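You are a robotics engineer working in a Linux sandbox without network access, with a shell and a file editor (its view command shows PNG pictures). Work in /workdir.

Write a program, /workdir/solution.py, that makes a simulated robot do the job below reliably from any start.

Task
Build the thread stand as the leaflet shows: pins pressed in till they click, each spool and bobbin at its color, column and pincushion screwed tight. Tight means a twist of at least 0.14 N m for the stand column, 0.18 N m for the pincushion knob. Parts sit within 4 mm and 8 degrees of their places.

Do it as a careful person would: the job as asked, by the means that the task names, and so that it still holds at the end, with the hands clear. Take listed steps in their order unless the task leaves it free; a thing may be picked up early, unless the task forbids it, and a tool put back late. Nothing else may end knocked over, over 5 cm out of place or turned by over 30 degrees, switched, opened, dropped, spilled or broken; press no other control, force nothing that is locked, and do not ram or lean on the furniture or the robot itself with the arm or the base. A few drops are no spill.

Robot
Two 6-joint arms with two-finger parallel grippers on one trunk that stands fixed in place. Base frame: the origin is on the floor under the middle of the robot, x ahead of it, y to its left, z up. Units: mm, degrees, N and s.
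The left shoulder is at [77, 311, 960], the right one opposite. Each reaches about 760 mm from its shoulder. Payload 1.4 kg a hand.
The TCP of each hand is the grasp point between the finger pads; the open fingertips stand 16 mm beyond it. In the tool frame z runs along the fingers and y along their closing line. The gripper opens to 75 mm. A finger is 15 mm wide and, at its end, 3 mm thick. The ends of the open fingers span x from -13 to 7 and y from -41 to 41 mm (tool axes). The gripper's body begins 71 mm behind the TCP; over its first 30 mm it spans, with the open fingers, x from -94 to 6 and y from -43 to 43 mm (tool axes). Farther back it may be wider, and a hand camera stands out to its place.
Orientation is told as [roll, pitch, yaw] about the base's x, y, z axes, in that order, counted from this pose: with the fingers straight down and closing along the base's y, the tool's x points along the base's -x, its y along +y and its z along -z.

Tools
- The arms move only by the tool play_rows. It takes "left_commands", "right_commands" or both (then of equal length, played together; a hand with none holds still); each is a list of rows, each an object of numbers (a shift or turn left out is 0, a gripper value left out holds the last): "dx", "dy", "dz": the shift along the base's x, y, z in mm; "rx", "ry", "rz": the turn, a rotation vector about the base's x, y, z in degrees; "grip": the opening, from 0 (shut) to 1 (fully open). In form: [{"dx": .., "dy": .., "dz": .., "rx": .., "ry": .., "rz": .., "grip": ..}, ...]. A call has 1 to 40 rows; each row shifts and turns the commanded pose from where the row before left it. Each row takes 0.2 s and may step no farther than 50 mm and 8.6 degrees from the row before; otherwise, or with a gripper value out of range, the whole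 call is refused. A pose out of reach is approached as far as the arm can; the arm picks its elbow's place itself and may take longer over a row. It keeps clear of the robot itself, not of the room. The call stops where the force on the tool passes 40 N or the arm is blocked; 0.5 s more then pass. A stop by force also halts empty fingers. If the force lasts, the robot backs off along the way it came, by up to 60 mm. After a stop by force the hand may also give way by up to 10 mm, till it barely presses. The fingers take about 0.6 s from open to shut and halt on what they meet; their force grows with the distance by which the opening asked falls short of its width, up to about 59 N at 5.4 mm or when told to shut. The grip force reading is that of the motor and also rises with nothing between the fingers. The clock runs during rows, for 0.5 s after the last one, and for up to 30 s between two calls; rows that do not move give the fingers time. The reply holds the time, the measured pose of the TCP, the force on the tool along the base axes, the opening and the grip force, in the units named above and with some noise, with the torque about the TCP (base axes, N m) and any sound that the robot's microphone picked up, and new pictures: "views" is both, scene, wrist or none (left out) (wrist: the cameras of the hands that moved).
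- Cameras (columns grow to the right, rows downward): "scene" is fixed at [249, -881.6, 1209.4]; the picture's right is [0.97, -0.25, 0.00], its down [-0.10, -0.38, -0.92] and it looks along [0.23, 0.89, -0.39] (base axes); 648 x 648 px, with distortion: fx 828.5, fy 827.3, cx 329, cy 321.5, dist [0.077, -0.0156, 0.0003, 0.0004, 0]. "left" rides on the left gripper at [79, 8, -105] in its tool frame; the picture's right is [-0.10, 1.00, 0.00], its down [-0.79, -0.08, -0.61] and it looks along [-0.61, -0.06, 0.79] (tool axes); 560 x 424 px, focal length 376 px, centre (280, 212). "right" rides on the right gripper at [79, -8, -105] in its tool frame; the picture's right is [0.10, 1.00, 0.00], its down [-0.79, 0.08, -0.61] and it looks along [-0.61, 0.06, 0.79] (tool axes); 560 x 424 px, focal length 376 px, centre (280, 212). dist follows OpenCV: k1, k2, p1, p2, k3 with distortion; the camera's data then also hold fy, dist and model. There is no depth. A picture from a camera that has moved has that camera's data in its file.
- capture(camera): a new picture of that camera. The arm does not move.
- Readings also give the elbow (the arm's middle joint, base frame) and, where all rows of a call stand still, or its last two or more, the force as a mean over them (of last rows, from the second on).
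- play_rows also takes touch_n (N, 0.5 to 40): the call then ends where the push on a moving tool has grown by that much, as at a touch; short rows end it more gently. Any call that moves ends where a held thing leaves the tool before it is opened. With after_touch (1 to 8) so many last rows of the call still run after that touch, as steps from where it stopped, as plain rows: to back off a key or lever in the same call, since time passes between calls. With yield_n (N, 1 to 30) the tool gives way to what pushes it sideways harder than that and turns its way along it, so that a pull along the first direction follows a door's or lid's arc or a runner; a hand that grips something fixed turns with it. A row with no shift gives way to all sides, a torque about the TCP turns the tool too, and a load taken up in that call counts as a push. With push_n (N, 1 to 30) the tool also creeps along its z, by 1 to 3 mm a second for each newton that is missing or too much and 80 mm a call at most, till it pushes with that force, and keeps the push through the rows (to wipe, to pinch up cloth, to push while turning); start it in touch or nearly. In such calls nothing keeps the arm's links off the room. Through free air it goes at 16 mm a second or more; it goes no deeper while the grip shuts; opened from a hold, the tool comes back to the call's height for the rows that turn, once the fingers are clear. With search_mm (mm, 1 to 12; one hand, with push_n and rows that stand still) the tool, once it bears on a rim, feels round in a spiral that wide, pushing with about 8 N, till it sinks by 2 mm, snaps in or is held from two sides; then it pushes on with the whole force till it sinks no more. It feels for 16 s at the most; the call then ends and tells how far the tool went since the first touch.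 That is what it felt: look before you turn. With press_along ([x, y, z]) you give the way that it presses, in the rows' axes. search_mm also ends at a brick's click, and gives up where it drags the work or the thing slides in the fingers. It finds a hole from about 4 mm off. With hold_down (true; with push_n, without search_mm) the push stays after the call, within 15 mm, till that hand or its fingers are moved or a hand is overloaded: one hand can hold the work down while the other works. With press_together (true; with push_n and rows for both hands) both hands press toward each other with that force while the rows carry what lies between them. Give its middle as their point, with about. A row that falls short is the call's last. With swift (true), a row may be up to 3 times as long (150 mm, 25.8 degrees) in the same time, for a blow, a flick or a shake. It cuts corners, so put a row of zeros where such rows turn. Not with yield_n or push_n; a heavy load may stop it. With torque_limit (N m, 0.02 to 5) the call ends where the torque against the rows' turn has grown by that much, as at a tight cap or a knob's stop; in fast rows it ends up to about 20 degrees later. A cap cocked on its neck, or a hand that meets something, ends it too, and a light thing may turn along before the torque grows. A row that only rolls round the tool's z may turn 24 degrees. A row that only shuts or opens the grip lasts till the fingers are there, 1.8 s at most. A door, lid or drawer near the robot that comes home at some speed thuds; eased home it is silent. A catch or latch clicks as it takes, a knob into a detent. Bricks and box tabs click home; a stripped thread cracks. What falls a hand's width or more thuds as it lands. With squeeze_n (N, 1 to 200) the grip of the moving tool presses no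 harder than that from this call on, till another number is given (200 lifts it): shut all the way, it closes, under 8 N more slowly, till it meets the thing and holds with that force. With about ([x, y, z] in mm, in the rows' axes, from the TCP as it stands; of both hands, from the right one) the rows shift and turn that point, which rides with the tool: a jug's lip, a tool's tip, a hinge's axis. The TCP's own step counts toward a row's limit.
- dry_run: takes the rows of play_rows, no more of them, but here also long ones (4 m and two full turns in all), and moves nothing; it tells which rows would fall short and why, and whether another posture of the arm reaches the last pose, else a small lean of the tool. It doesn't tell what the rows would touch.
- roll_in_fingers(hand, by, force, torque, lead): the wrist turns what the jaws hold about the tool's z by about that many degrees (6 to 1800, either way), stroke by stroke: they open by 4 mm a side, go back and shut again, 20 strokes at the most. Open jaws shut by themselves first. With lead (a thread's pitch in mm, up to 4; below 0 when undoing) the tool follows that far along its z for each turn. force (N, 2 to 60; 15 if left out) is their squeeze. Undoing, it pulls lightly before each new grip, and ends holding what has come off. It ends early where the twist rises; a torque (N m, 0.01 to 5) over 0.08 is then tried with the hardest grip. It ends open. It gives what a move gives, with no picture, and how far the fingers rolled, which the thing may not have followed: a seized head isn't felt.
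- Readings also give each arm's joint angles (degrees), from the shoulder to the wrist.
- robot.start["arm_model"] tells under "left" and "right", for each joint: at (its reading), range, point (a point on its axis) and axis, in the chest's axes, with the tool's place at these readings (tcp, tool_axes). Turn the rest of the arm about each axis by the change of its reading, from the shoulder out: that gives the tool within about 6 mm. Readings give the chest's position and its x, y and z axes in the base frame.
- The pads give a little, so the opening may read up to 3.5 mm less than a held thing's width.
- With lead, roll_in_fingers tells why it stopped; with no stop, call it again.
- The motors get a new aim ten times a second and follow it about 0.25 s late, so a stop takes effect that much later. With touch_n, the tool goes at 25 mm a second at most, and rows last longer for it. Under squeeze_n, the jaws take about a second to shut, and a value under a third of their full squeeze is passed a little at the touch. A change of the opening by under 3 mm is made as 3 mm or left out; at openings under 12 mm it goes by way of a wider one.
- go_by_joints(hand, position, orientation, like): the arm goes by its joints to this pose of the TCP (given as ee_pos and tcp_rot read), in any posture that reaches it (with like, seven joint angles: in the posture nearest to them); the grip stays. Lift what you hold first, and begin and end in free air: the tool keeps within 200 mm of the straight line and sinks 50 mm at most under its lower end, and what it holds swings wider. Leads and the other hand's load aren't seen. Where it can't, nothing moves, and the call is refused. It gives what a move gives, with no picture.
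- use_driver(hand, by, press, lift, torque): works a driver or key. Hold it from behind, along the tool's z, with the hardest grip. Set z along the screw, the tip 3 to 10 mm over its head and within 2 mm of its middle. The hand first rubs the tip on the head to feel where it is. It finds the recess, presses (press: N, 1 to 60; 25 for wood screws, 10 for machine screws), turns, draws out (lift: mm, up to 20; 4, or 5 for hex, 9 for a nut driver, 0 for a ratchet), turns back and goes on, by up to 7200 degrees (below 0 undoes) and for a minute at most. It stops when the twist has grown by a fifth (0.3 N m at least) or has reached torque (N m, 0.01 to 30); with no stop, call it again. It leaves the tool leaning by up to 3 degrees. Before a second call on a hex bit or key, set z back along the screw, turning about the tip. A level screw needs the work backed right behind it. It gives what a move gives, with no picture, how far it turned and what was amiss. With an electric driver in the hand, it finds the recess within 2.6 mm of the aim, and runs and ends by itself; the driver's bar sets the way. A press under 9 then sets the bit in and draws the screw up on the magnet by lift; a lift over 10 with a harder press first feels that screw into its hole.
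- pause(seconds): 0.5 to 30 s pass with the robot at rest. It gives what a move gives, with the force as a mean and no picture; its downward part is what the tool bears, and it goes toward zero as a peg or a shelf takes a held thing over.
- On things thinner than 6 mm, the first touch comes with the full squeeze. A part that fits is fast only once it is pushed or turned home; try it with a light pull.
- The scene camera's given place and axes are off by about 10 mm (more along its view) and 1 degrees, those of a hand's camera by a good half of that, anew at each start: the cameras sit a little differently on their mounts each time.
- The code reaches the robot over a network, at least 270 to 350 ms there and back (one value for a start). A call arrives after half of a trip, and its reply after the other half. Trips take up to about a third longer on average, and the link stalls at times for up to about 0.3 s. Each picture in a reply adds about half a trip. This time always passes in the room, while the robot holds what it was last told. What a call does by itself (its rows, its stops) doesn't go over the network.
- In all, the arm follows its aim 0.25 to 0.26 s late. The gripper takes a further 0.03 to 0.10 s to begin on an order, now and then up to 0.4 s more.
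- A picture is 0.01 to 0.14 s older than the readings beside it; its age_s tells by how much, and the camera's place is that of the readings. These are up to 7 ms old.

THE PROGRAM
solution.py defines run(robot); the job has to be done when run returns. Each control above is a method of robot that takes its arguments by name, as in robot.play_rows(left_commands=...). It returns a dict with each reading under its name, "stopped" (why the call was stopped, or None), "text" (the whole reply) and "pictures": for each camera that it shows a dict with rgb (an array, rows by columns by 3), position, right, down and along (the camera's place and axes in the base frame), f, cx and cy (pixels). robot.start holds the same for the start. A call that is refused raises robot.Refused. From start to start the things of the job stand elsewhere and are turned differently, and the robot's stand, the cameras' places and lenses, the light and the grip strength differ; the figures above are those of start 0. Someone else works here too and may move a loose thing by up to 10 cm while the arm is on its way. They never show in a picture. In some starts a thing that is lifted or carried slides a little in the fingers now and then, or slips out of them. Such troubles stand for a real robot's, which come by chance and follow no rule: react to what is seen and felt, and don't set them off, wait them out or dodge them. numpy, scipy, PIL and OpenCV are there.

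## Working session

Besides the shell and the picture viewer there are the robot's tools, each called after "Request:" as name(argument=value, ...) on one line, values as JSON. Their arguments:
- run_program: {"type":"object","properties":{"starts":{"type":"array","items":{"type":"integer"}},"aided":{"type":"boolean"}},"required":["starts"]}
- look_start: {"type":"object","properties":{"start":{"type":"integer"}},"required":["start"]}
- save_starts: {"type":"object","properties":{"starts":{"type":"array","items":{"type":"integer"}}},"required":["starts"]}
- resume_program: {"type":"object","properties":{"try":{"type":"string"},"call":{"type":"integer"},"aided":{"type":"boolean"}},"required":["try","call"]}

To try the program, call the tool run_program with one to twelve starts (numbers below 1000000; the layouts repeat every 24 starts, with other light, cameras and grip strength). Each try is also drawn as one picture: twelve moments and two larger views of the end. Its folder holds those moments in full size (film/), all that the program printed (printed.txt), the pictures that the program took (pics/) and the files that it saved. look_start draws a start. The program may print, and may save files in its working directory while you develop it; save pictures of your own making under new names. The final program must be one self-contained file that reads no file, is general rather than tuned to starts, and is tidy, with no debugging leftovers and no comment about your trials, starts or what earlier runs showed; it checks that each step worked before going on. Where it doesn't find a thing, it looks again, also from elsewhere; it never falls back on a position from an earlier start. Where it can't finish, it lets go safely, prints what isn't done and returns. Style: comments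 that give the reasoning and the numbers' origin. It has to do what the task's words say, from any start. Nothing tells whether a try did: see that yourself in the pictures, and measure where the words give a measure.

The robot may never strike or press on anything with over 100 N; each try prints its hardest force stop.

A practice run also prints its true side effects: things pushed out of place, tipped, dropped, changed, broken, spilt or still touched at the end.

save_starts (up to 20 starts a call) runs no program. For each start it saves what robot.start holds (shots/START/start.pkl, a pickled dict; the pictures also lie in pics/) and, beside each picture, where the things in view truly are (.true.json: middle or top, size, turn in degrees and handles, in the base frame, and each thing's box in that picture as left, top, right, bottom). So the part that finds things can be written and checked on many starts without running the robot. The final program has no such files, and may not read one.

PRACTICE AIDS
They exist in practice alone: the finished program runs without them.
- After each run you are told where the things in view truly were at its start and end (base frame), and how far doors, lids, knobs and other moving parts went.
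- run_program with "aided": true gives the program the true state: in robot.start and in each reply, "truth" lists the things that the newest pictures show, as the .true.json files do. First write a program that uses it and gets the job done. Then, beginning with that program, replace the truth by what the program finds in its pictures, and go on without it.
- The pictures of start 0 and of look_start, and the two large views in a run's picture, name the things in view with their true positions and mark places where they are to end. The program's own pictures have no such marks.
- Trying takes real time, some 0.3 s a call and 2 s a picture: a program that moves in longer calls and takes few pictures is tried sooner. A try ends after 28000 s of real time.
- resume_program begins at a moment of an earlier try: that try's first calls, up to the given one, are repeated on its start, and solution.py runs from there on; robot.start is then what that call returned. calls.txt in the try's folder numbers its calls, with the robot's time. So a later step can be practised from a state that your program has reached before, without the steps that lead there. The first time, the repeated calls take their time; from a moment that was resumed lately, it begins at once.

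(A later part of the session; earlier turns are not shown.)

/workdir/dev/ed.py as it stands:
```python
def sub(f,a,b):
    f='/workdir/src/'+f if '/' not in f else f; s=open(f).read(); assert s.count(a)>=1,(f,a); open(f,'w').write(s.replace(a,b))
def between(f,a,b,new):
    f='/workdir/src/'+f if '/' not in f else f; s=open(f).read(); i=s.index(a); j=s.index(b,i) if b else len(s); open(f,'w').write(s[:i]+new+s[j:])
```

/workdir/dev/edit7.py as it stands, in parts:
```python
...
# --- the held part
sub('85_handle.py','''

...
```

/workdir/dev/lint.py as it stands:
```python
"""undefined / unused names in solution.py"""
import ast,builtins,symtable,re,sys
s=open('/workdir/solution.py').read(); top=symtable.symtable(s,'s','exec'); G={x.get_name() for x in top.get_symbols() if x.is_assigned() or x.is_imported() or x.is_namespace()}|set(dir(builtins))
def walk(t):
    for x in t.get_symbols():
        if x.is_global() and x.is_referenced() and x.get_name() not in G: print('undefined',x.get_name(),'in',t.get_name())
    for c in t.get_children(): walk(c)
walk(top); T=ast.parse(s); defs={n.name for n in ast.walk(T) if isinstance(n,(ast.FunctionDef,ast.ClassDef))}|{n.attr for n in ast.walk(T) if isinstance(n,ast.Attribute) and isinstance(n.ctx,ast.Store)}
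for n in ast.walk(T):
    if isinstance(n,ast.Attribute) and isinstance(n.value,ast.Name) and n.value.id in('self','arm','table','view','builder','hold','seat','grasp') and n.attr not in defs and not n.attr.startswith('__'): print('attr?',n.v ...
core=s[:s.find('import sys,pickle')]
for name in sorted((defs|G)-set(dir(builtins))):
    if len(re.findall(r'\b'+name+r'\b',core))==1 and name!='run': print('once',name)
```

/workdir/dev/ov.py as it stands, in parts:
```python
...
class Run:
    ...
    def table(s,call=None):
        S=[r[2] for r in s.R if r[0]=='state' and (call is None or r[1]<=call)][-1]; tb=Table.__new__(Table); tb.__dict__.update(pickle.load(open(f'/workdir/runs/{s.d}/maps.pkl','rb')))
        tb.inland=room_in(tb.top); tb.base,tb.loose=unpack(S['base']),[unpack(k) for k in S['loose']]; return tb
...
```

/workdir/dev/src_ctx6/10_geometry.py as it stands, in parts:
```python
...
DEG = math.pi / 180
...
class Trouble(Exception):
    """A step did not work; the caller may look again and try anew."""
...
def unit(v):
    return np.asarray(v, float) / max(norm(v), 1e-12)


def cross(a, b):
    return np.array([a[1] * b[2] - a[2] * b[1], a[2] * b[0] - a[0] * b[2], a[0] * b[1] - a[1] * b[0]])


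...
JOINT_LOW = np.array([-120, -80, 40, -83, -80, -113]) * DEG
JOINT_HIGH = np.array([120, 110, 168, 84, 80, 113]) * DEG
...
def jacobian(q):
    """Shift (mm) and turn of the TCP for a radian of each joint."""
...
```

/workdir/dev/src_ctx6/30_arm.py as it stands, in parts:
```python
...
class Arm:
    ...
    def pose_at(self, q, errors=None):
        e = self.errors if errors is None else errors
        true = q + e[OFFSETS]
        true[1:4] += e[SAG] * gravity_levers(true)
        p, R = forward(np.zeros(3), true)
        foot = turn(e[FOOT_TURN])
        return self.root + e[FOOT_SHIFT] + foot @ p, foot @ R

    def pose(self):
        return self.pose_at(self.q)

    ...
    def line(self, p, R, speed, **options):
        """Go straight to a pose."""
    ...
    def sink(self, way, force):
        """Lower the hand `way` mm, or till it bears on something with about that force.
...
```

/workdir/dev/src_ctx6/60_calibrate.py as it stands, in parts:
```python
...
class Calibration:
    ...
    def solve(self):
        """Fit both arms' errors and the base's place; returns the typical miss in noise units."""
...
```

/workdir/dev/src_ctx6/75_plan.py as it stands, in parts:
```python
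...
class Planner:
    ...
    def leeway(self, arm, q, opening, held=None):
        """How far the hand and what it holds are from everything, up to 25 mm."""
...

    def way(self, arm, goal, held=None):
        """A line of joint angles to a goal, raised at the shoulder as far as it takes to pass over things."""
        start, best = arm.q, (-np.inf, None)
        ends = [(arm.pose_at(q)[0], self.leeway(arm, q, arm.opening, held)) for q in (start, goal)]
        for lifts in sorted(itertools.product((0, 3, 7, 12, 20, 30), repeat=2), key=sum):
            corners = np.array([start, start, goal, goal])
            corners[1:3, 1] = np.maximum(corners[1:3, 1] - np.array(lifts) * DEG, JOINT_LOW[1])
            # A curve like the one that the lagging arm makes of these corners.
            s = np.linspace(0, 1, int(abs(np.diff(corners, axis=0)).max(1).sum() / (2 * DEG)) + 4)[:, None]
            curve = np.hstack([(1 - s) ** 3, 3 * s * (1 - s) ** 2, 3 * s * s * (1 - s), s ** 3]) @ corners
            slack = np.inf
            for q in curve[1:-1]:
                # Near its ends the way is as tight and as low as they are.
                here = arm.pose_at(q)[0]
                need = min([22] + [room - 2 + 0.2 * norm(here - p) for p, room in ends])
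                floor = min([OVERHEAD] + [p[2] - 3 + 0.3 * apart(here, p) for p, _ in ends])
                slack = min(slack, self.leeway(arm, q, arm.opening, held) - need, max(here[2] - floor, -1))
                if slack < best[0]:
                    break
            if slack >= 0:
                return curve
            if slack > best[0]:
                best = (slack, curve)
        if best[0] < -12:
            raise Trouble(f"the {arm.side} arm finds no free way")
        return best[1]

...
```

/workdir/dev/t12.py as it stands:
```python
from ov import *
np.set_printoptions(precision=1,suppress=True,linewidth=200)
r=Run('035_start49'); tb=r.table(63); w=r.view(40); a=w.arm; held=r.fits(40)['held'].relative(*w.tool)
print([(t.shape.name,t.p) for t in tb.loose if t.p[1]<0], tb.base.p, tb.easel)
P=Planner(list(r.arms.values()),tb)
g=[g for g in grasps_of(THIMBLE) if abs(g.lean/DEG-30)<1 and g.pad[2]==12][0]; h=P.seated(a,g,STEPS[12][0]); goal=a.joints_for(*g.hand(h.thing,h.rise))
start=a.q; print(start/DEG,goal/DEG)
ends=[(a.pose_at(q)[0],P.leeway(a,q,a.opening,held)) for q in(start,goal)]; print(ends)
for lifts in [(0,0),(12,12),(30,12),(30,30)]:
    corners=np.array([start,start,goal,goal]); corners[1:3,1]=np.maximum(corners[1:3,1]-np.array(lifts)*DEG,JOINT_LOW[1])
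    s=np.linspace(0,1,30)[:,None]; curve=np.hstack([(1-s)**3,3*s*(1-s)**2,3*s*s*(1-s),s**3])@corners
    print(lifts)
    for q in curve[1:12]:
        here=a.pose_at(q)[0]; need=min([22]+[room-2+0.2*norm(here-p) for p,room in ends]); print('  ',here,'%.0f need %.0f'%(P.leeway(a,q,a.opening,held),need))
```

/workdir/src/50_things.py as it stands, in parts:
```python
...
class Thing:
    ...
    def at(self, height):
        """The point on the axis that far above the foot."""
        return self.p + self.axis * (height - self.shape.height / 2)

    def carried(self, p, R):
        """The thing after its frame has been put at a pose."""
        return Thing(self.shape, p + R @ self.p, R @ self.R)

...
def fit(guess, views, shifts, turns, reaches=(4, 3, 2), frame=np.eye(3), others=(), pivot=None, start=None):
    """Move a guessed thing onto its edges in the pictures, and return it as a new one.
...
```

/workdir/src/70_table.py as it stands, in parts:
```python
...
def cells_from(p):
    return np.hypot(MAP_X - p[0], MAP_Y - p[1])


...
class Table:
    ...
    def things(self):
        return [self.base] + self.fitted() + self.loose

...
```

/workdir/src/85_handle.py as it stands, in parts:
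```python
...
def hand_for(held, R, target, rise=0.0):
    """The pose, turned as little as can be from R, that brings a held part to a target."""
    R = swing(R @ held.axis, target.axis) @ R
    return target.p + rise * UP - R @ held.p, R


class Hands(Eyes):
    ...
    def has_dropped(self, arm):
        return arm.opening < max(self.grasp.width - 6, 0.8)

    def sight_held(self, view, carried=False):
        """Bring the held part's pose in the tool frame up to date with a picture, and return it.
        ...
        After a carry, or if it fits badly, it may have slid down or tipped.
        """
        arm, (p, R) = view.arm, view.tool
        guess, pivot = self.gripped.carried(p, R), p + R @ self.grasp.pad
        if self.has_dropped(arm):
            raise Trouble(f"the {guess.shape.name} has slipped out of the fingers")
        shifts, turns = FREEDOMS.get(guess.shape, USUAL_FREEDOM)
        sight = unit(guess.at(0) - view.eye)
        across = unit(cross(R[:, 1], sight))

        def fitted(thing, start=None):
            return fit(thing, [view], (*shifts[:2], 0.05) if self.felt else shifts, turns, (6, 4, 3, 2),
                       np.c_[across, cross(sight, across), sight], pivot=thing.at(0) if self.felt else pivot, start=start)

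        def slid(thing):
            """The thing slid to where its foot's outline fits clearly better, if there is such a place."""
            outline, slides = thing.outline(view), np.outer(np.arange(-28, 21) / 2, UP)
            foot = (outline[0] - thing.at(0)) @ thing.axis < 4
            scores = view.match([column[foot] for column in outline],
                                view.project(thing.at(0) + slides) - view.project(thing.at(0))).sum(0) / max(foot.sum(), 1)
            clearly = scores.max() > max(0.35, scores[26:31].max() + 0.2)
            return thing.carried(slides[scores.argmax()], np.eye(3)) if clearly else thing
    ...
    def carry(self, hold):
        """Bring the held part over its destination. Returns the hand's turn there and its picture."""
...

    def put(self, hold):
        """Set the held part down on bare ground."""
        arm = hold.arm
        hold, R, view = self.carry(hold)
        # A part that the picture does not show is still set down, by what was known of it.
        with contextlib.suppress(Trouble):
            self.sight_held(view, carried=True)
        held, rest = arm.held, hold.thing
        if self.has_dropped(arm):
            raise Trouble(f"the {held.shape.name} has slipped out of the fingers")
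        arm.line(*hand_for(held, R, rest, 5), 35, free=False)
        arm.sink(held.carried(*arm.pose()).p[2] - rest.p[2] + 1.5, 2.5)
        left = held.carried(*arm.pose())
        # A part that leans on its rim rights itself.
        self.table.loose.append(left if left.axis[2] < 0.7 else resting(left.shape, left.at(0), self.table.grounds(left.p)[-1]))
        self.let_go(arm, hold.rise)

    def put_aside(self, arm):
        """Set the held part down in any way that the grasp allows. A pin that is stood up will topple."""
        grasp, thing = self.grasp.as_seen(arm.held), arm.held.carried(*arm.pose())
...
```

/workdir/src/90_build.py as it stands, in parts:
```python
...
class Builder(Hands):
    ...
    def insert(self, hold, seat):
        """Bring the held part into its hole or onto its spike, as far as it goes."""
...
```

```bash
cd /workdir && python - <<'E'
import sys; sys.path.insert(0,'dev')
from ed import *
between('75_plan.py','''    def way(self, arm, goal, held=None):''','''            # A curve like the one''','''    def way(self, arm, goal, held=None):
        """A line of joint angles to a goal, raised as far as it takes to pass over things."""
        def raised(q):
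            """(lift, joint angles) over an end: by the shoulder, which swings the hand outward, or straight up."""
            steps = [(lift, -lift * DEG * np.eye(6)[1]) for lift in (0, 3, 7, 12, 20, 30)]
            # A degree of the shoulder gives about 8 mm.
            steps += [(lift, np.linalg.solve(jacobian(q), 8 * lift * np.eye(6)[2])) for lift in (8, 16, 28)]
            limits = np.minimum(q, JOINT_LOW), np.maximum(q, JOINT_HIGH)
            return [(lift, np.clip(q + step, *limits)) for lift, step in steps]

        start, best = arm.q, (-np.inf, None)
        ends = [(arm.pose_at(q)[0], self.leeway(arm, q, arm.opening, held)) for q in (start, goal)]
        for first, last in sorted(itertools.product(raised(start), raised(goal)), key=lambda pair: pair[0][0] + pair[1][0]):
            corners = np.array([start, first[1], last[1], goal])
''')
between('85_handle.py','''    def put(self, hold):''','''        # A part that leans on its rim''','''    def put(self, hold):
        """Set the held part down on bare ground."""
        arm, bare = hold.arm, self.table.bare
        # Something may have been moved there, so the place is not tried again unless this goes well.
        self.table.bare = bare & (cells_from(hold.thing.p) > 45)
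        hold, R, view = self.carry(hold)
        # A part that the picture does not show is still set down, by what was known of it.
        with contextlib.suppress(Trouble):
            self.sight_held(view, carried=True)
        held, rest = arm.held, hold.thing
        if self.has_dropped(arm):
            raise Trouble(f"the {held.shape.name} has slipped out of the fingers")
        arm.line(*hand_for(held, R, rest, 5), 35, free=False)
        arm.sink(held.carried(*arm.pose()).p[2] - rest.p[2] + 1.5, 2.5)
        left = held.carried(*arm.pose())
        if left.p[2] > rest.p[2] + 9:
            raise Trouble(f"something is in the way of the {held.shape.name}")
        self.table.bare = bare
''')
E
sed -n 1,400p src/10_geometry.py | grep -n "def \|^[A-Z_, ]* =" ; python dev/build.py && cd dev && cat >> t12.py <<'E'
import time; t0=time.process_time()
for q in P.way(a,goal,held)[::3]: print(a.pose_at(q)[0],'%.0f'%P.leeway(a,q,a.opening,held))
print(time.process_time()-t0)
E
python t12.py | tail -16; grep -h "sink" ../runs/033*/out.txt | head -0; for d in ../runs/033* ../runs/035*; do grep -B1 " put " $d/out.txt | grep sink; done | cut -c1-80
```

```text
16:DEG = math.pi / 180
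17:UP = np.array([0.0, 0.0, 1.0])
24:def rot_x(a):
29:def rot_y(a):
34:def rot_z(a):
39:def norm(v):
43:def unit(v):
47:def cross(a, b):
51:def turn(v):
61:def turn_of(R):
70:def angle(a, b):
74:def swing(a, b):
79:def across(axis):
85:def heading(a):
89:def wrap(a):
93:def at_height(p, z):
97:def apart(a, b):
108:FINGERS_DOWN = np.diag([-1.0, 1.0, -1.0])
109:FLANGE = np.array([[0.0, 0.0, 1.0], [0.0, 1.0, 0.0], [-1.0, 0.0, 0.0]])
110:SHOULDER_OUT, UPPER_ARM, FOREARM, FOREARM_RISE, WRIST = 20.0, 264.0, 245.0, 60.0, 74.0
111:WRIST_TO_TCP = np.array([44.0, 0.0, 166.3])
114:JOINT_LOW = np.array([-120, -80, 40, -83, -80, -113]) * DEG
115:JOINT_HIGH = np.array([120, 110, 168, 84, 80, 113]) * DEG
118:def forward(root, q):
127:    R = yaw @ rot_y(pitch) @ rot_z(q[4]) @ rot_x(q[5]) @ FLANGE
131:def inverse(root, p, R):
150:def jacobian(q):
160:def tool_rotation(azimuth, tilt, roll=0.0):
[ 436.2 -237.5  933.2] 25
[ 443.4 -219.7  938.4] 25
[ 451.3 -200.   940.5] 25
[ 459.4 -178.6  939.5] 25
[ 467.  -155.6  935.5] 25
[ 473.9 -131.7  928.8] 25
[ 479.5 -107.3  919.6] 25
[483.5 -83.  908.5] 25
[486.  -59.6 895.9] 25
[486.9 -37.8 882.7] 25
[486.5 -18.3 869.4] 25
[485.2  -1.6 857. ] 25
[483.5  11.8 846.4] 25
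[481.9  21.4 838.2] 25
[480.8  26.8 833.4] 25
0.250393226
1245 c573 p165   sink -0.4: [0. 0. 0.] in 0 F [-0.7 -0.9  3.3]
1749 c826 p245   sink 0.1: [0. 0. 0.] in 0 F [ 0.8 -0.1  2.9]
1091 c551 p115   sink 4.9: [-3.2 -3.4 -8.2] in 1 F [ 0.  -1.7  0.5]
1186 c585 p128   sink 6.1: [-0.7  1.9 -5.7] in 1 F [-0.8  0.   3.8]
2527 c1271 p322   sink 5.2: [ 1.4  0.3 -1.5] in 3 F [-2.8 -2.9  8.7]
2648 c1338 p342   sink 4.8: [ 0.7  0.7 -1.3] in 3 F [-2.1 -1.1  9.5]
2717 c1370 p353   sink 4.7: [ 0.1  0.6 -1.2] in 4 F [-2.6 -2.4 10.5]
1142 c548 p148   sink 6.8: [ 0.7 -1.8 -4.4] in 3 F [-2.6 -0.8  4.7]
1238 c530 p153   sink 2.4: [10.  -3.2 -1.7] in 5 F [-5.   2.1 11.4]
1364 c580 p171   sink 3.1: [ 5.6 -1.6 -1.9] in 4 F [-2.1  1.1  7.6]
2026 c884 p263   sink 3.5: [ 5.1 -2.1 -2. ] in 4 F [-1.8  1.7  6.9]
1457 c651 p200   sink 5.0: [-1.3  0.4 -2.3] in 3 F [-1.7  1.7  7.6]
1527 c676 p213   sink 5.8: [-1.4  0.3 -3.9] in 4 F [-1.9 -0.7  7.4]
1588 c699 p226   sink 5.3: [-1.4 -0.3 -3.9] in 4 F [-3.2  0.5  7.2]
1651 c728 p238   sink 5.1: [-0.8  0.2 -3.4] in 4 F [-1.8  0.6  7.9]
 260 c67 p41   sink 6.8: [-4.   1.3 -6.4] in 2 F [ 1.3 -0.6  1.3]
 288 c70 p41   sink 5.0: [-1.   0.2 -3.5] in 4 F [-0.2  2.3  5.3]
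 332 c87 p48   sink 6.8: [-1.5  1.  -4.2] in 4 F [-1.5  0.   4.7]
 251 c63 p41   sink 1.4: [ 0.4  0.3 -0.9] in 1 F [-0.7  0.1  2.9]
 267 c70 p41   sink 6.7: [ 0.6 -0.5  0. ] in 4 F [-4.2  0.9  7.9]
 298 c68 p41   sink 6.6: [-2.7 -1.  -6.2] in 2 F [0.8 0.5 1.6]
 359 c97 p48   sink 33.9: [ 3.   0.8 -6.9] in 10 F [1.9 0.5 8. ]
```

```bash
cd /workdir && python - <<'E'
import sys; sys.path.insert(0,'dev')
from ed import *
sub('85_handle.py','''        if left.p[2] > rest.p[2] + 9:
''','''        # Less than this may be the part's own slide in the fingers.
        if left.p[2] > rest.p[2] + 15:
''')
sub('85_handle.py','''        across = unit(cross(R[:, 1], sight))

        def fitted(thing, start=None):
            return fit(thing, [view], (*shifts[:2], 0.05) if self.felt else shifts, turns, (6, 4, 3, 2),
                       np.c_[across, cross(sight, across), sight], pivot=thing.at(0) if self.felt else pivot, start=start)
''','''        upward = unit(cross(R[:, 1], sight))
        frame = np.c_[upward, cross(sight, upward), sight]

        def fitted(thing, start=None):
            if self.felt:
                return fit(thing, [view], (*shifts[:2], 0.05), turns, (6, 4, 3, 2), frame, pivot=thing.at(0), start=start)
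            return fit(thing, [view], shifts, turns, (6, 4, 3, 2), frame, pivot=pivot, start=start)
''')
E
cp -r src dev/src_ctx7; python dev/build.py dev/trace.py && python dev/lint.py
```

```text
once Refused
once say
once time
```

Request:
run_program(starts=[76,105,80,68,88,71], aided=true)

```text
start 76: the program ran to its end; ended at 2368 s after 1091 calls; force stops 0; side effects: none; picture: runs/036_start76/film.png
truly, at the start (base frame, mm): thread stand base middle [504.0, -28.0, 767.0], turned -103.0 degrees; embroidery spool middle [549.0, 282.0, 772.0], turned -156.0 degrees; bobbin middle [380.0, 190.0, 764.0], turned 90.0 degrees; embroidery spool middle [426.0, 162.0, 780.0], turned 132.0 degrees; embroidery spool middle [529.0, 124.0, 780.0], turned -52.0 degrees; bobbin middle [359.0, 375.0, 756.0], turned 152.0 degrees; embroidery spool middle [513.0, 338.0, 780.0], turned -113.0 degrees; bobbin middle [363.0, 234.0, 764.0], turned -124.0 degrees; embroidery spool middle [518.0, 203.0, 780.0], turned 123.0 degrees; bobbin middle [366.0, 148.0, 764.0], turned -173.0 degrees; notions dish middle [408.0, -191.0, 765.0], turned -73.0 degrees; thimble middle [523.0, -404.0, 758.0], turned 114.0 degrees; spool pin middle [493.0, -216.0, 799.0], turned 87.0 degrees; spool pin middle [492.0, -252.0, 799.0], turned 87.0 degrees; spool pin middle [490.0, -289.0, 799.0], turned 87.0 degrees; spool pin middle [488.0, -326.0, 799.0], turned 87.0 degrees
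truly, at the end (base frame, mm): thread stand base middle [368.0, -12.0, 767.0], turned -152.0 degrees; embroidery spool middle [398.0, 36.0, 794.0], turned 94.0 degrees; bobbin middle [398.0, 36.0, 823.0], turned 41.0 degrees; embroidery spool middle [424.0, -13.0, 794.0], turned 137.0 degrees; bobbin middle [425.0, -14.0, 823.0], turned -117.0 degrees; embroidery spool middle [394.0, -61.0, 794.0], turned -113.0 degrees; bobbin middle [394.0, -62.0, 823.0], turned 52.0 degrees; embroidery spool middle [337.0, -59.0, 794.0], turned 142.0 degrees; bobbin middle [337.0, -60.0, 823.0], turned 172.0 degrees; embroidery spool middle [311.0, -10.0, 794.0], turned -14.0 degrees; bobbin middle [311.0, -10.0, 823.0], turned 131.0 degrees; notions dish middle [367.0, -12.0, 875.0], turned -62.0 degrees; thimble middle [341.0, 38.0, 783.0], turned 92.0 degrees; spool pin middle [337.0, -60.0, 798.0], turned 122.0 degrees; spool pin middle [311.0, -9.0, 798.0], turned 100.0 degrees; spool pin middle [394.0, -62.0, 798.0], turned 112.0 degrees

start 105: the program ran to its end; ended at 2470 s after 1200 calls; force stops 0; side effects: none; picture: runs/036_start105/film.png
truly, at the start (base frame, mm): thread stand base middle [588.0, -51.0, 767.0], turned -93.0 degrees; embroidery spool middle [588.0, 257.0, 780.0], turned -79.0 degrees; bobbin middle [395.0, 226.0, 760.0], turned -92.0 degrees; embroidery spool middle [451.0, 164.0, 780.0], turned -106.0 degrees; bobbin middle [482.0, 274.0, 764.0], turned 31.0 degrees; embroidery spool middle [525.0, 147.0, 780.0], turned -172.0 degrees; bobbin middle [406.0, 332.0, 760.0], turned 78.0 degrees; embroidery spool middle [573.0, 371.0, 772.0], turned -141.0 degrees; bobbin middle [417.0, 267.0, 764.0], turned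 -67.0 degrees; embroidery spool middle [548.0, 188.0, 780.0], turned 79.0 degrees; bobbin middle [445.0, 94.0, 756.0], turned -93.0 degrees; notions dish middle [366.0, -427.0, 764.0], turned -97.0 degrees; thimble middle [347.0, -190.0, 758.0], turned 86.0 degrees; spool pin middle [533.0, -232.0, 799.0], turned 90.0 degrees; spool pin middle [533.0, -269.0, 799.0], turned 90.0 degrees; spool pin middle [533.0, -306.0, 799.0], turned 90.0 degrees
truly, at the end (base frame, mm): thread stand base middle [401.0, 25.0, 767.0], turned -174.0 degrees; embroidery spool middle [446.0, 59.0, 794.0], turned 153.0 degrees; bobbin middle [447.0, 59.0, 823.0], turned -164.0 degrees; embroidery spool middle [453.0, 3.0, 794.0], turned -134.0 degrees; bobbin middle [452.0, 2.0, 823.0], turned -66.0 degrees; embroidery spool middle [407.0, -31.0, 794.0], turned 54.0 degrees; bobbin middle [407.0, -31.0, 823.0], turned -163.0 degrees; embroidery spool middle [355.0, -7.0, 794.0], turned 90.0 degrees; bobbin middle [355.0, -8.0, 823.0], turned -171.0 degrees; embroidery spool middle [349.0, 49.0, 794.0], turned 55.0 degrees; bobbin middle [348.0, 48.0, 823.0], turned -79.0 degrees; notions dish middle [401.0, 25.0, 875.0], turned -129.0 degrees; thimble middle [395.0, 81.0, 783.0], turned -92.0 degrees; spool pin middle [355.0, -8.0, 798.0], turned 42.0 degrees; spool pin middle [407.0, -32.0, 798.0], turned 110.0 degrees; spool pin middle [349.0, 48.0, 798.0], turned 83.0 degrees

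start 80: the program ran to its end; ended at 2145 s after 993 calls; force stops 0; side effects: none; picture: runs/036_start80/film.png
truly, at the start (base frame, mm): thread stand base middle [525.0, -6.0, 767.0], turned -164.0 degrees; embroidery spool middle [500.0, 300.0, 780.0], turned 90.0 degrees; bobbin middle [381.0, 219.0, 764.0], turned -18.0 degrees; embroidery spool middle [440.0, 180.0, 780.0], turned 90.0 degrees; bobbin middle [421.0, 274.0, 764.0], turned 163.0 degrees; embroidery spool middle [500.0, 180.0, 780.0], turned 90.0 degrees; bobbin middle [381.0, 419.0, 756.0], turned -42.0 degrees; embroidery spool middle [547.0, 399.0, 772.0], turned -112.0 degrees; bobbin middle [354.0, 301.0, 764.0], turned 60.0 degrees; embroidery spool middle [556.0, 240.0, 763.0], turned 91.0 degrees; bobbin middle [368.0, 142.0, 760.0], turned -37.0 degrees; notions dish middle [348.0, -143.0, 765.0], turned 53.0 degrees; thimble middle [452.0, -187.0, 769.0], turned 16.0 degrees; spool pin middle [480.0, -187.0, 799.0], turned 84.0 degrees; spool pin middle [476.0, -224.0, 799.0], turned 84.0 degrees; spool pin middle [472.0, -261.0, 799.0], turned 84.0 degrees
truly, at the end (base frame, mm): thread stand base middle [389.0, 36.0, 767.0], turned -161.0 degrees; embroidery spool middle [444.0, 25.0, 794.0], turned 77.0 degrees; embroidery spool middle [406.0, -17.0, 794.0], turned 21.0 degrees; bobbin middle [406.0, -18.0, 823.0], turned -134.0 degrees; embroidery spool middle [351.0, -6.0, 794.0], turned 86.0 degrees; bobbin middle [350.0, -6.0, 823.0], turned -6.0 degrees; embroidery spool middle [333.0, 47.0, 794.0], turned -66.0 degrees; bobbin middle [332.0, 48.0, 823.0], turned -55.0 degrees; notions dish middle [389.0, 37.0, 875.0], turned 140.0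 degrees; thimble middle [370.0, 89.0, 783.0], turned -48.0 degrees; spool pin middle [333.0, 47.0, 798.0], turned 148.0 degrees; spool pin middle [407.0, -18.0, 798.0], turned 99.0 degrees; spool pin middle [351.0, -7.0, 798.0], turned 137.0 degrees; stand column middle [389.0, 36.0, 827.0], turned 116.0 degrees; pincushion knob middle [389.0, 36.0, 896.0], turned -134.0 degrees; spool board middle [440.0, 270.0, 754.0], turned -90.0 degrees

start 68: the program ran to its end; ended at 1913 s after 730 calls; force stops 0; side effects: none; picture: runs/036_start68/film.png
truly, at the start (base frame, mm): thread stand base middle [489.0, 112.0, 767.0], turned -147.0 degrees; embroidery spool middle [609.0, 401.0, 763.0], turned 80.0 degrees; bobbin middle [406.0, 337.0, 764.0], turned 176.0 degrees; embroidery spool middle [490.0, 280.0, 780.0], turned 90.0 degrees; bobbin middle [490.0, 400.0, 764.0], turned 90.0 degrees; embroidery spool middle [550.0, 280.0, 780.0], turned 90.0 degrees; bobbin middle [470.0, 488.0, 764.0], turned -134.0 degrees; embroidery spool middle [544.0, 483.0, 780.0], turned 0.0 degrees; bobbin middle [430.0, 400.0, 764.0], turned 90.0 degrees; embroidery spool middle [541.0, 342.0, 780.0], turned -73.0 degrees; bobbin middle [384.0, 308.0, 760.0], turned 88.0 degrees; notions dish middle [374.0, -63.0, 765.0], turned 86.0 degrees; thimble middle [466.0, -146.0, 769.0], turned -23.0 degrees; spool pin middle [516.0, -66.0, 799.0], turned 95.0 degrees; spool pin middle [519.0, -103.0, 799.0], turned 95.0 degrees; spool pin middle [523.0, -139.0, 799.0], turned 95.0 degrees
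truly, at the end (base frame, mm): thread stand base middle [420.0, 104.0, 767.0], turned -168.0 degrees; embroidery spool middle [609.0, 401.0, 763.0], turned 80.0 degrees; bobbin middle [406.0, 337.0, 764.0], turned 176.0 degrees; embroidery spool middle [490.0, 280.0, 780.0], turned 90.0 degrees; bobbin middle [490.0, 400.0, 764.0], turned 90.0 degrees; embroidery spool middle [550.0, 280.0, 780.0], turned 90.0 degrees; bobbin middle [470.0, 488.0, 764.0], turned -134.0 degrees; embroidery spool middle [544.0, 483.0, 780.0], turned 0.0 degrees; bobbin middle [430.0, 400.0, 764.0], turned 90.0 degrees; embroidery spool middle [541.0, 342.0, 780.0], turned -73.0 degrees; bobbin middle [384.0, 308.0, 760.0], turned 88.0 degrees; notions dish middle [373.0, -63.0, 765.0], turned 85.0 degrees; thimble middle [465.0, -146.0, 769.0], turned -23.0 degrees; spool pin middle [462.0, 142.0, 798.0], turned 89.0 degrees; spool pin middle [389.0, 152.0, 774.0], turned 150.0 degrees; spool pin middle [474.0, 86.0, 798.0], turned 144.0 degrees

start 88: the program ran to its end; ended at 2394 s after 1091 calls; force stops 0; side effects: none; picture: runs/036_start88/film.png
truly, at the start (base frame, mm): thread stand base middle [506.0, 51.0, 767.0], turned -81.0 degrees; embroidery spool middle [571.0, 383.0, 763.0], turned 88.0 degrees; bobbin middle [413.0, 299.0, 764.0], turned 42.0 degrees; embroidery spool middle [426.0, 227.0, 780.0], turned 86.0 degrees; bobbin middle [449.0, 374.0, 764.0], turned -148.0 degrees; embroidery spool middle [486.0, 223.0, 780.0], turned 86.0 degrees; bobbin middle [380.0, 470.0, 756.0], turned -75.0 degrees; embroidery spool middle [525.0, 465.0, 763.0], turned -178.0 degrees; bobbin middle [406.0, 350.0, 764.0], turned 77.0 degrees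; embroidery spool middle [471.0, 284.0, 780.0], turned 7.0 degrees; bobbin middle [358.0, 265.0, 764.0], turned 45.0 degrees; notions dish middle [316.0, -83.0, 765.0], turned -171.0 degrees; thimble middle [488.0, -304.0, 769.0], turned 75.0 degrees; spool pin middle [482.0, -126.0, 799.0], turned 90.0 degrees; spool pin middle [482.0, -163.0, 799.0], turned 90.0 degrees; spool pin middle [482.0, -200.0, 799.0], turned 90.0 degrees
truly, at the end (base frame, mm): thread stand base middle [378.0, 65.0, 767.0], turned -60.0 degrees; embroidery spool middle [329.0, 94.0, 794.0], turned -172.0 degrees; bobbin middle [330.0, 93.0, 823.0], turned -4.0 degrees; embroidery spool middle [378.0, 122.0, 794.0], turned 29.0 degrees; bobbin middle [378.0, 122.0, 823.0], turned 179.0 degrees; embroidery spool middle [427.0, 94.0, 794.0], turned 97.0 degrees; bobbin middle [428.0, 94.0, 823.0], turned -151.0 degrees; embroidery spool middle [427.0, 37.0, 794.0], turned 159.0 degrees; bobbin middle [428.0, 37.0, 823.0], turned 13.0 degrees; embroidery spool middle [378.0, 9.0, 794.0], turned -52.0 degrees; bobbin middle [378.0, 9.0, 823.0], turned 2.0 degrees; notions dish middle [379.0, 65.0, 875.0], turned -140.0 degrees; thimble middle [329.0, 37.0, 783.0], turned -168.0 degrees; spool pin middle [428.0, 94.0, 798.0], turned 132.0 degrees; spool pin middle [378.0, 122.0, 798.0], turned 73.0 degrees; spool pin middle [428.0, 37.0, 798.0], turned 137.0 degrees

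start 71: the program ran to its end; ended at 2340 s after 1076 calls; force stops 0; side effects: none; picture: runs/036_start71/film.png
truly, at the start (base frame, mm): thread stand base middle [511.0, 38.0, 767.0], turned 174.0 degrees; embroidery spool middle [500.0, 300.0, 780.0], turned 90.0 degrees; bobbin middle [380.0, 240.0, 764.0], turned 90.0 degrees; embroidery spool middle [449.0, 168.0, 780.0], turned -112.0 degrees; bobbin middle [399.0, 310.0, 764.0], turned 141.0 degrees; embroidery spool middle [500.0, 180.0, 780.0], turned 90.0 degrees; bobbin middle [380.0, 360.0, 764.0], turned 90.0 degrees; embroidery spool middle [541.0, 415.0, 772.0], turned -173.0 degrees; bobbin middle [361.0, 326.0, 764.0], turned -86.0 degrees; embroidery spool middle [506.0, 252.0, 780.0], turned -32.0 degrees; bobbin middle [362.0, 151.0, 764.0], turned -27.0 degrees; notions dish middle [318.0, -122.0, 762.0], turned -46.0 degrees; thimble middle [358.0, -305.0, 769.0], turned -61.0 degrees; spool pin middle [442.0, -185.0, 799.0], turned 97.0 degrees; spool pin middle [446.0, -222.0, 799.0], turned 97.0 degrees; spool pin middle [451.0, -259.0, 799.0], turned 97.0 degrees
truly, at the end (base frame, mm): thread stand base middle [365.0, 33.0, 767.0], turned 123.0 degrees; embroidery spool middle [416.0, 8.0, 794.0], turned -26.0 degrees; bobbin middle [416.0, 7.0, 823.0], turned 44.0 degrees; embroidery spool middle [369.0, -23.0, 794.0], turned 160.0 degrees; bobbin middle [369.0, -24.0, 823.0], turned 83.0 degrees; embroidery spool middle [317.0, 2.0, 794.0], turned -12.0 degrees; bobbin middle [318.0, 2.0, 823.0], turned -4.0 degrees; embroidery spool middle [314.0, 59.0, 794.0], turned -2.0 degrees; bobbin middle [315.0, 59.0, 823.0], turned 177.0 degrees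; embroidery spool middle [362.0, 90.0, 794.0], turned -96.0 degrees; bobbin middle [362.0, 90.0, 823.0], turned -95.0 degrees; notions dish middle [366.0, 33.0, 875.0], turned 10.0 degrees; thimble middle [413.0, 64.0, 783.0], turned -26.0 degrees; spool pin middle [416.0, 7.0, 798.0], turned 67.0 degrees; spool pin middle [315.0, 59.0, 798.0], turned 137.0 degrees; spool pin middle [363.0, 90.0, 798.0], turned 98.0 degrees
```

```bash
cd /workdir; for d in runs/036_*; do echo "== $d"; grep  "Trouble:\|GAVE\|Error\|STOP\|Giving\|Not done\|is built\|END\|pressed\|lifted off\|heard" $d/out.txt | grep -v "snap" | cut -c1-150; done; cat dev/sm.py
```

```text
== runs/036_start105
Trouble: the thimble is not where it was
The thread stand is built.
2470 c1200 p332 END real 6017 cpu 186
== runs/036_start68
Trouble: the pin does not come down where it should
Trouble: the pin does not come down where it should
Trouble: the pin does not come down where it should
Trouble: the pin does not come down where it should
Trouble: the fingers miss the pin's top
Trouble: the pin is not in its place
1209 c546 p136 pressed top
Trouble: there is no way to bring the pin to its place
Trouble: there is no way to bring the pin to its place
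Trouble: there is no way to bring the pin to its place
Trouble: there is no way to bring the pin to its place
Trouble: there is no way to bring the pin to its place
Trouble: there is no way to bring the pin to its place
Trouble: there is no way to bring the pin to its place
Trouble: there is no way to bring the pin to its place
Trouble: there is no way to bring the pin to its place
Trouble: there is no way to bring the pin to its place
Giving up: too much went wrong
Not done: pin, red spool, yellow spool, green spool, blue spool, purple spool, red bobbin, yellow bobbin, green bobbin, blue bobbin, purple bobbin, th
1913 c730 p273 END real 2128 cpu 201
== runs/036_start71
Trouble: the red bobbin is not where it was
Trouble: the dish is not where it was
The thread stand is built.
2340 c1076 p304 END real 5870 cpu 170
== runs/036_start76
Trouble: the red spool does not show between the fingers
Trouble: the yellow bobbin is not where it was
The thread stand is built.
2368 c1091 p308 END real 5614 cpu 179
== runs/036_start80
Trouble: the pincushion is not where it was
The thread stand is built.
2145 c993 p294 END real 5492 cpu 170
== runs/036_start88
Trouble: the dish is not where it was
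The thread stand is built.
2394 c1091 p303 END real 6006 cpu 161
"""sm.py run: one-line-per-step summary of all its starts"""
import sys,glob,re
for d in sorted(glob.glob(f'/workdir/runs/{sys.argv[1]}*'),key=lambda d:int(d.split('start')[1])):
    L=open(d+'/out.txt').read().split('\n'); o=[]; sinks=0; cur=''
    for i,l in enumerate(L):
        w=l.split()
        if 'Traceback' in l: o.append('CRASH '+' '.join(x.strip() for x in L[i:] if 'Error' in x or 'Trouble' in x)[:150]+' @'+[x.split()[-1] for x in L[i:] if x.startswith('  File')][-1])
        elif l.startswith('Trouble'): o.append('<'+l[9:].replace('the ','')[:60]+' '+L[i-1].split()[2]+'>')
        elif len(w)<4: continue
        elif w[3]=='=====':
            n=''.join(x[0] for x in w[4:-1])+(w[-1][:3] if w[-1]!='pincushion' else 'cush') if len(w)>4 else 'drag'; o.append('|'+n); sinks=0
        elif w[3]=='inspect' and 'None' in l: o.append('miss')
        elif w[3]=='depth': sinks+=1
        elif w[3]=='GAVE': o.append('GAVEUP')
        elif w[3]=='pressed': o.append('top')
        elif w[3]=='checked' and int(w[-1])>0: o.append('looks'+w[-1])
        elif w[3]=='inserted': sinks-=w[4] in('pin','column','pincushion'); o[-1]+='' if sinks==1 else f'x{sinks}'
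        elif w[3]=='put': o.append('put')
        elif w[3]=='STOP': o.append('STOP:'+l.split('STOP')[1][:40])
        elif w[3]=='heard' and 'snap' not in l: o.append('HEARD:'+w[4])
        elif 'SLID' in l: o.append('slid'+w[2])
        elif w[3]=='press': o.append('' if w[4]=='True' else 'noclick')
        elif w[3]=='height' and w[4] not in('column','pincushion') and w[-1]!='None' and abs(float(w[-1]))>1.5: o.append('h='+w[-1]+w[2])
        elif w[3]=='swing' and int(w[6])>6: cur=w[8]
        elif w[3]=='END': o.append(f't{w[0]} cpu{w[-1]}')
        if cur and (len(w)>3 and w[3] in('=====','END')): o.insert(-1,'T'+cur); cur=''
    print(d.split('/')[-1],' '.join(x for x in o if x).replace(' |','|'))
```

```bash
cd /workdir && python dev/sm.py 036; grep -n "=====" runs/036_start68/out.txt | head -14
```

```text
036_start68 |col T0.44|pin|pin noclick slidp80 <pin does not come down where it should p80>|pin noclick slidp87 <pin does not come down where it should p87>|pin <pin does not come down where it should p90>|pin <pin does not come down where it should p93>|pin noclick h=2.2p99 <fingers miss pin's top p104>|pin <pin is not in its place p108>|pin|pin noclick noclickx2 h=3.6p134 h=3.6p135 top h=3.9p136|pin|pin <there is no way to bring pin to its place p153>|pin miss miss miss miss <there is no way to bring pin to its place p171>|pin miss miss miss <there is no way to bring pin to its place p187>|pin miss <there is no way to bring pin to its place p195>|pin miss miss miss miss <there is no way to bring pin to its place p221>|pin <there is no way to bring pin to its place p223>|pin miss miss <there is no way to bring pin to its place p233>|pin <there is no way to bring pin to its place p235>|pin miss miss miss miss miss miss <there is no way to bring pin to its place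 p265>|pin miss <there is no way to bring pin to its place p273> t1913 cpu201
036_start71 |col T0.42|pin|pin|pin h=8.8p95|pin|pin|rspo|yspo|gspo|bspo|pspo slidp168|rbob <red bobbin is not where it was p177>|rbob miss looks1|ybob h=-2.1p211 looks2|gbobx2 h=-2.2p222|bbobx3|pbob|thix2|dis <dish is not where it was p260>|dis|cush T0.45|drag t2340 cpu170
036_start76 |col T0.43|pin h=8.5p68|pin h=9.0p80|pin|pin|pin|rspo <red spool does not show between fingers p122>|rspo slidp123|yspo|gspo|bspo|pspo|rbob|ybob <yellow bobbin is not where it was p184>|ybob miss|gbob|bbob|pbob|thi put|thi put|thix2|dis|cushx2 T0.45|drag t2368 cpu179
036_start80 |col T0.44|pin|pin|pin|pin|pin h=9.1p111|rspo miss|yspo|gspo|bspo slidp153|pspo put|pspo|rbobx2|ybobx2|gbob|bbob h=-1.7p221|pbobx2|thix2|dis|cushx2 <pincushion is not where it was p282>|cush looks1 T0.43|drag t2145 cpu170
036_start88 |col T0.40|pin|pin|pin h=9.2p94|pin h=9.0p105|pin|rspo put|rspox2|yspo|gspo|bspo put|bspo|pspo slidp178|rbob looks1|ybobx2 h=-1.9p208|gbob h=-2.0p218|bbob|pbob h=-2.1p239|thix5|dis <dish is not where it was p260>|dis slidp266|cush T0.46|drag t2394 cpu161
036_start105 |col T0.39|pin|pin h=8.6p82|pin|pin|pin h=8.5p115|rspo|yspo|gspox2|bspo|pspo|rbob|ybob looks1|gbob put|gbob|bbob|pbob|thi put|thi <thimble is not where it was p247>|thi miss put|thix7|dis slidp290|cushx2 T0.43|drag t2470 cpu186
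6: 168 c38 p31 ===== column
127: 556 c198 p59 ===== pin
168: 644 c238 p70 ===== pin
206: 730 c281 p81 ===== pin
238: 784 c313 p88 ===== pin
251: 796 c320 p91 ===== pin
264: 810 c328 p94 ===== pin
314: 946 c405 p104 ===== pin
325: 958 c409 p108 ===== pin
365:1031 c445 p118 ===== pin
450:1209 c546 p136 ===== pin
490:1287 c587 p147 ===== pin
495:1327 c595 p153 ===== pin
504:1412 c615 p171 ===== pin
```

```bash
cd /workdir && sed -n 168,326p runs/036_start68/out.txt | grep -v "   base" | cut -c1-150
```

```text
 644 c238 p70 ===== pin
 658 c241 p72 inspect pin [ 523.8 -104.   799.3] -> pin [ 524.7 -104.   800. ] t0 s0.73 e117 cpu1
 658 c241 p72 route right lean36 d0 az11 c0.0 -> right lean36 d0 az67 c0.6 [477.1  87.  798. ] t0 SEAT cpu2
 666 c243 p73   refit 1 d [-0.5  0.8 -0.6] s0.92 e57
 666 c243 p73   refit 3 d [-0.2  0.9 -0.7] s0.80 e177
 668 c244 p74   refit 1 d [ 0.2 -0.6 -0.3] s0.74 e60
 668 c244 p74   refit 4 d [ 0.6 -0.5 -0.4] s0.77 e235
 671 c246 p74   settle 0.9 in 1
 673 c247 p74   close 3.5 56.1
 675 c248 p75   held d [0.5 0.2 0.1] turn [-0.1  0.   0.1] s0.93 e45  w 3.5
 679 c249 p76   held d [0.6 0.1 0.1] turn [-0.1  0.   0. ] s0.92 e44  w 3.5
 682 c250 p76   settle 1.2 in 0
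 694 c257 p76   sink 16.0: [  2.9   1.2 -12.4] in 7 F [-6.9 -5.1  4.6]
 695 c258 p77   held d [0.7 0.2 0.2] turn [-0.1  0.   0.1] s0.93 e46  w 3.8
 695 c258 p77   depth 2.2 bel 769.6 true 772.0 t1
 695 c258 p77   held d [-0.  0. -0.] turn [ 0.  0. -0.] s0.94 e45  w 3.8
 695 c258 p77   bears pin 2.2
 709 c268 p77   settle 0.3 in 8
 710 c269 p78   held d [-0. -0. -0.] turn [ 0. -0. -0.] s0.96 e46  w 3.8
 723 c276 p78   sink 9.1: [-1.3 -0.3 -8. ] in 7 F [-5.5 -4.3  5.6]
 724 c277 p79   held d [ 0.8 -0.   0.2] turn [-0.1  0.   0.1] s0.93 e45  w 3.8
 724 c277 p79   depth 2.2 bel 769.7 true 770.0 t1
 726 c278 p79     push 3 [2.7 6.  9. ] [ 1.8  0.2 -0.2] F [ 1.5  0.9 12. ]
 727 c279 p79     push 3 [3.4 6.9 9.9] [ 2.   0.  -0.1] F [-3.1 -1.6  3. ]
 727 c279 p79 press False 2 F [-3.1 -1.6  3. ]
 727 c279 p79   lowered False 1.7 bel 770.3 true 770.0 t6
 728 c280 p80   held d [4.3 0.3 3.3] turn [-0.8  0.   0.6] s0.93 e50 SLID w 3.8
 728 c280 p80 ! bearing_aim the pin does not come down where it should
 728 c280 p80 ! insert the pin does not come down where it should
 728 c280 p80 ! advance the pin does not come down where it should
Trouble: the pin does not come down where it should
 730 c281 p81 ===== pin
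 735 c282 p82   held d [-0.7 -0.  -0.2] turn [ 0.3 -0.  -0.2] s0.95 e49  w 3.8
 740 c285 p82   settle 1.2 in 2
 752 c292 p82   sink 18.1: [ -3.3  -0.7 -17.4] in 7 F [-3.4 -4.   6.3]
 753 c293 p83   held d [-0.6 -0.3 -0.1] turn [ 0.4 -0.  -0.3] s0.93 e50  w 3.8
 753 c293 p83   depth 5.4 bel 766.8 true 772.0 t9
 753 c293 p83   held d [-0.1 -0.  -0. ] turn [-0.1  0.   0.1] s0.82 e41  w 3.8
 753 c293 p83   bears pin 5.4
 761 c298 p83   settle 0.7 in 3
 762 c299 p84   held d [-0.1 -0.  -0. ] turn [-0.  0.  0.] s0.86 e43  w 3.8
 766 c302 p84   settle 0.7 in 3
 767 c303 p85   held d [-0.1 -0.  -0. ] turn [ 0.  0. -0.] s0.86 e43  w 3.8
 776 c308 p85   sink 10.9: [-0.6 -0.1 -8.3] in 5 F [-3.4 -4.6  5.3]
 777 c309 p86   held d [ 1.2 -0.   0.3] turn [-0.  0.  0.] s0.80 e42  w 3.8
 777 c309 p86   depth 2.7 bel 769.9 true 770.0 t9
 779 c310 p86     push 3 [5.  6.3 6.8] [ 1.1 -0.9 -0.1] F [-0.3  0.5  8.1]
 780 c311 p86     push 3 [5.1 6.9 7.9] [ 1.3 -1.  -0.3] F [-0.3 -0.4  3.7]
 780 c311 p86 press False 2 F [-0.3 -0.4  3.7]
 780 c311 p86   lowered False 3.7 bel 768.9 true 770.0 t15
 781 c312 p87   held d [4.3 0.4 4.2] turn [-0.4  0.   0.3] s0.88 e50 SLID w 3.8
 781 c312 p87 ! bearing_aim the pin does not come down where it should
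 781 c312 p87 ! insert the pin does not come down where it should
 781 c312 p87 ! advance the pin does not come down where it should
Trouble: the pin does not come down where it should
 784 c313 p88 ===== pin
 786 c314 p89   held d [-1.   0.1 -0.2] turn [-0. -0.  0.] s0.93 e52  w 3.8
 789 c316 p89   settle 0.5 in 1
 792 c318 p89   sink 14.3: [ -2.1  -0.5 -14.8] in 2 F [-1.4 -3.2  0.4]
 794 c319 p90   held d [-1.   0.  -0.2] turn [-0.1 -0.   0.1] s0.91 e51  w 3.8
 794 c319 p90   depth 6.9 bel 766.4 true 772.0 t18
 794 c319 p90 ! bearing_aim the pin does not come down where it should
 794 c319 p90 ! insert the pin does not come down where it should
 794 c319 p90 ! advance the pin does not come down where it should
Trouble: the pin does not come down where it should
 796 c320 p91 ===== pin
 798 c321 p92   held d [-0.9  0.1 -0.2] turn [ 0. -0. -0.] s0.91 e52  w 3.8
 800 c322 p92   settle 0.2 in 0
 807 c326 p92   sink 16.2: [ -1.   -1.  -16.9] in 4 F [-1.7 -3.7  1.7]
 808 c327 p93   held d [-1.   0.  -0.2] turn [-0.1 -0.   0.1] s0.90 e50  w 3.8
 808 c327 p93   depth 7.3 bel 765.8 true 772.0 t18
 808 c327 p93 ! bearing_aim the pin does not come down where it should
 808 c327 p93 ! insert the pin does not come down where it should
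 808 c327 p93 ! advance the pin does not come down where it should
Trouble: the pin does not come down where it should
 810 c328 p94 ===== pin
 812 c329 p95   held d [-0.9  0.1 -0.2] turn [-0. -0.  0.] s0.90 e52  w 3.8
 817 c332 p95   settle 1.0 in 2
 821 c334 p95   sink 21.0: [ -3.5  -3.8 -20.3] in 2 F [ 0.1 -1.1  0.4]
 822 c335 p96   held d [-1.1  0.  -0.2] turn [-0.1 -0.   0.1] s0.91 e51  w 3.8
 822 c335 p96   depth 5.8 bel 767.3 true 773.0 t18
 822 c335 p96   held d [-0.1 -0.  -0. ] turn [-0.1  0.   0.1] s0.81 e42  w 3.8
 822 c335 p96   bears pin 5.8
 834 c343 p96   settle 0.7 in 6
 835 c344 p97   held d [-0.  -0.1  0. ] turn [-0.2  0.   0.1] s0.81 e42  w 3.8
 843 c349 p97   sink 9.6: [-1.6 -2.1 -9. ] in 5 F [-2.4 -3.   3.1]
 844 c350 p98   held d [ 0.1 -0.   0. ] turn [-0.1  0.   0.1] s0.77 e40  w 3.8
 844 c350 p98   depth 2.2 bel 770.5 true 771.0 t18
 846 c351 p98     push 3 [6.1 8.2 3.9] [ 1.8 -1.3  0.4] F [1.3 0.8 8.7]
 847 c352 p98     push 3 [6.8 8.7 5. ] [ 1.9 -1.4  0.3] F [-1.7 -0.4  2.6]
 847 c352 p98 press False 2 F [-1.7 -0.4  2.6]
 847 c352 p98   lowered True 6.6 bel 766.1 true 769.0 t23
 847 c352 p98 inserted pin
 852 c355 p99 height pin s0.63 t10 2.2
 852 c355 p99 checked pin 2.2 looks 0
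 866 c358 p100 height pin None
 871 c361 p100   settle 0.7 in 2
 883 c368 p100   sink 22.8: [ -5.5   2.  -21.1] in 7 F [-1.4  1.2  4.4]
 885 c369 p101 height pin None
 888 c370 p101   settle 0.6 in 0
 896 c375 p101   sink 21.8: [ -6.6   2.8 -21.7] in 5 F [-2.1  0.3  2.1]
 898 c376 p102 height pin None
 910 c384 p102   settle 0.5 in 7
 922 c391 p102   sink 23.8: [ -5.2   4.  -23.1] in 7 F [-1.6 -0.2  5.4]
 924 c392 p103 height pin None
 932 c397 p103   settle 0.7 in 4
 944 c404 p103   sink 21.8: [ -8.6   2.6 -21.5] in 7 F [-2.2  1.7  4.8]
 946 c405 p104 ! press_top the fingers miss the pin's top
 946 c405 p104 ! advance the fingers miss the pin's top
Trouble: the fingers miss the pin's top
 946 c405 p104 ===== pin
 948 c406 p105 height pin None
 952 c407 p106 height pin None
 956 c408 p107 height pin None
 958 c409 p108 ! check the pin is not in its place
 958 c409 p108 ! advance the pin is not in its place
Trouble: the pin is not in its place
 958 c409 p108 ===== pin
 972 c412 p110 inspect pin [ 527.9 -141.2  799.7] -> pin [ 527.8 -140.8  799.7] t0 s0.76 e122 cpu1
```

```bash
cd /workdir/dev && python ov.py 036_start68 '[75,76,77,78,79,80,81,82,83,84,85,86,87,88,89,90]' 4 380 45
```

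```text
(no output)
```

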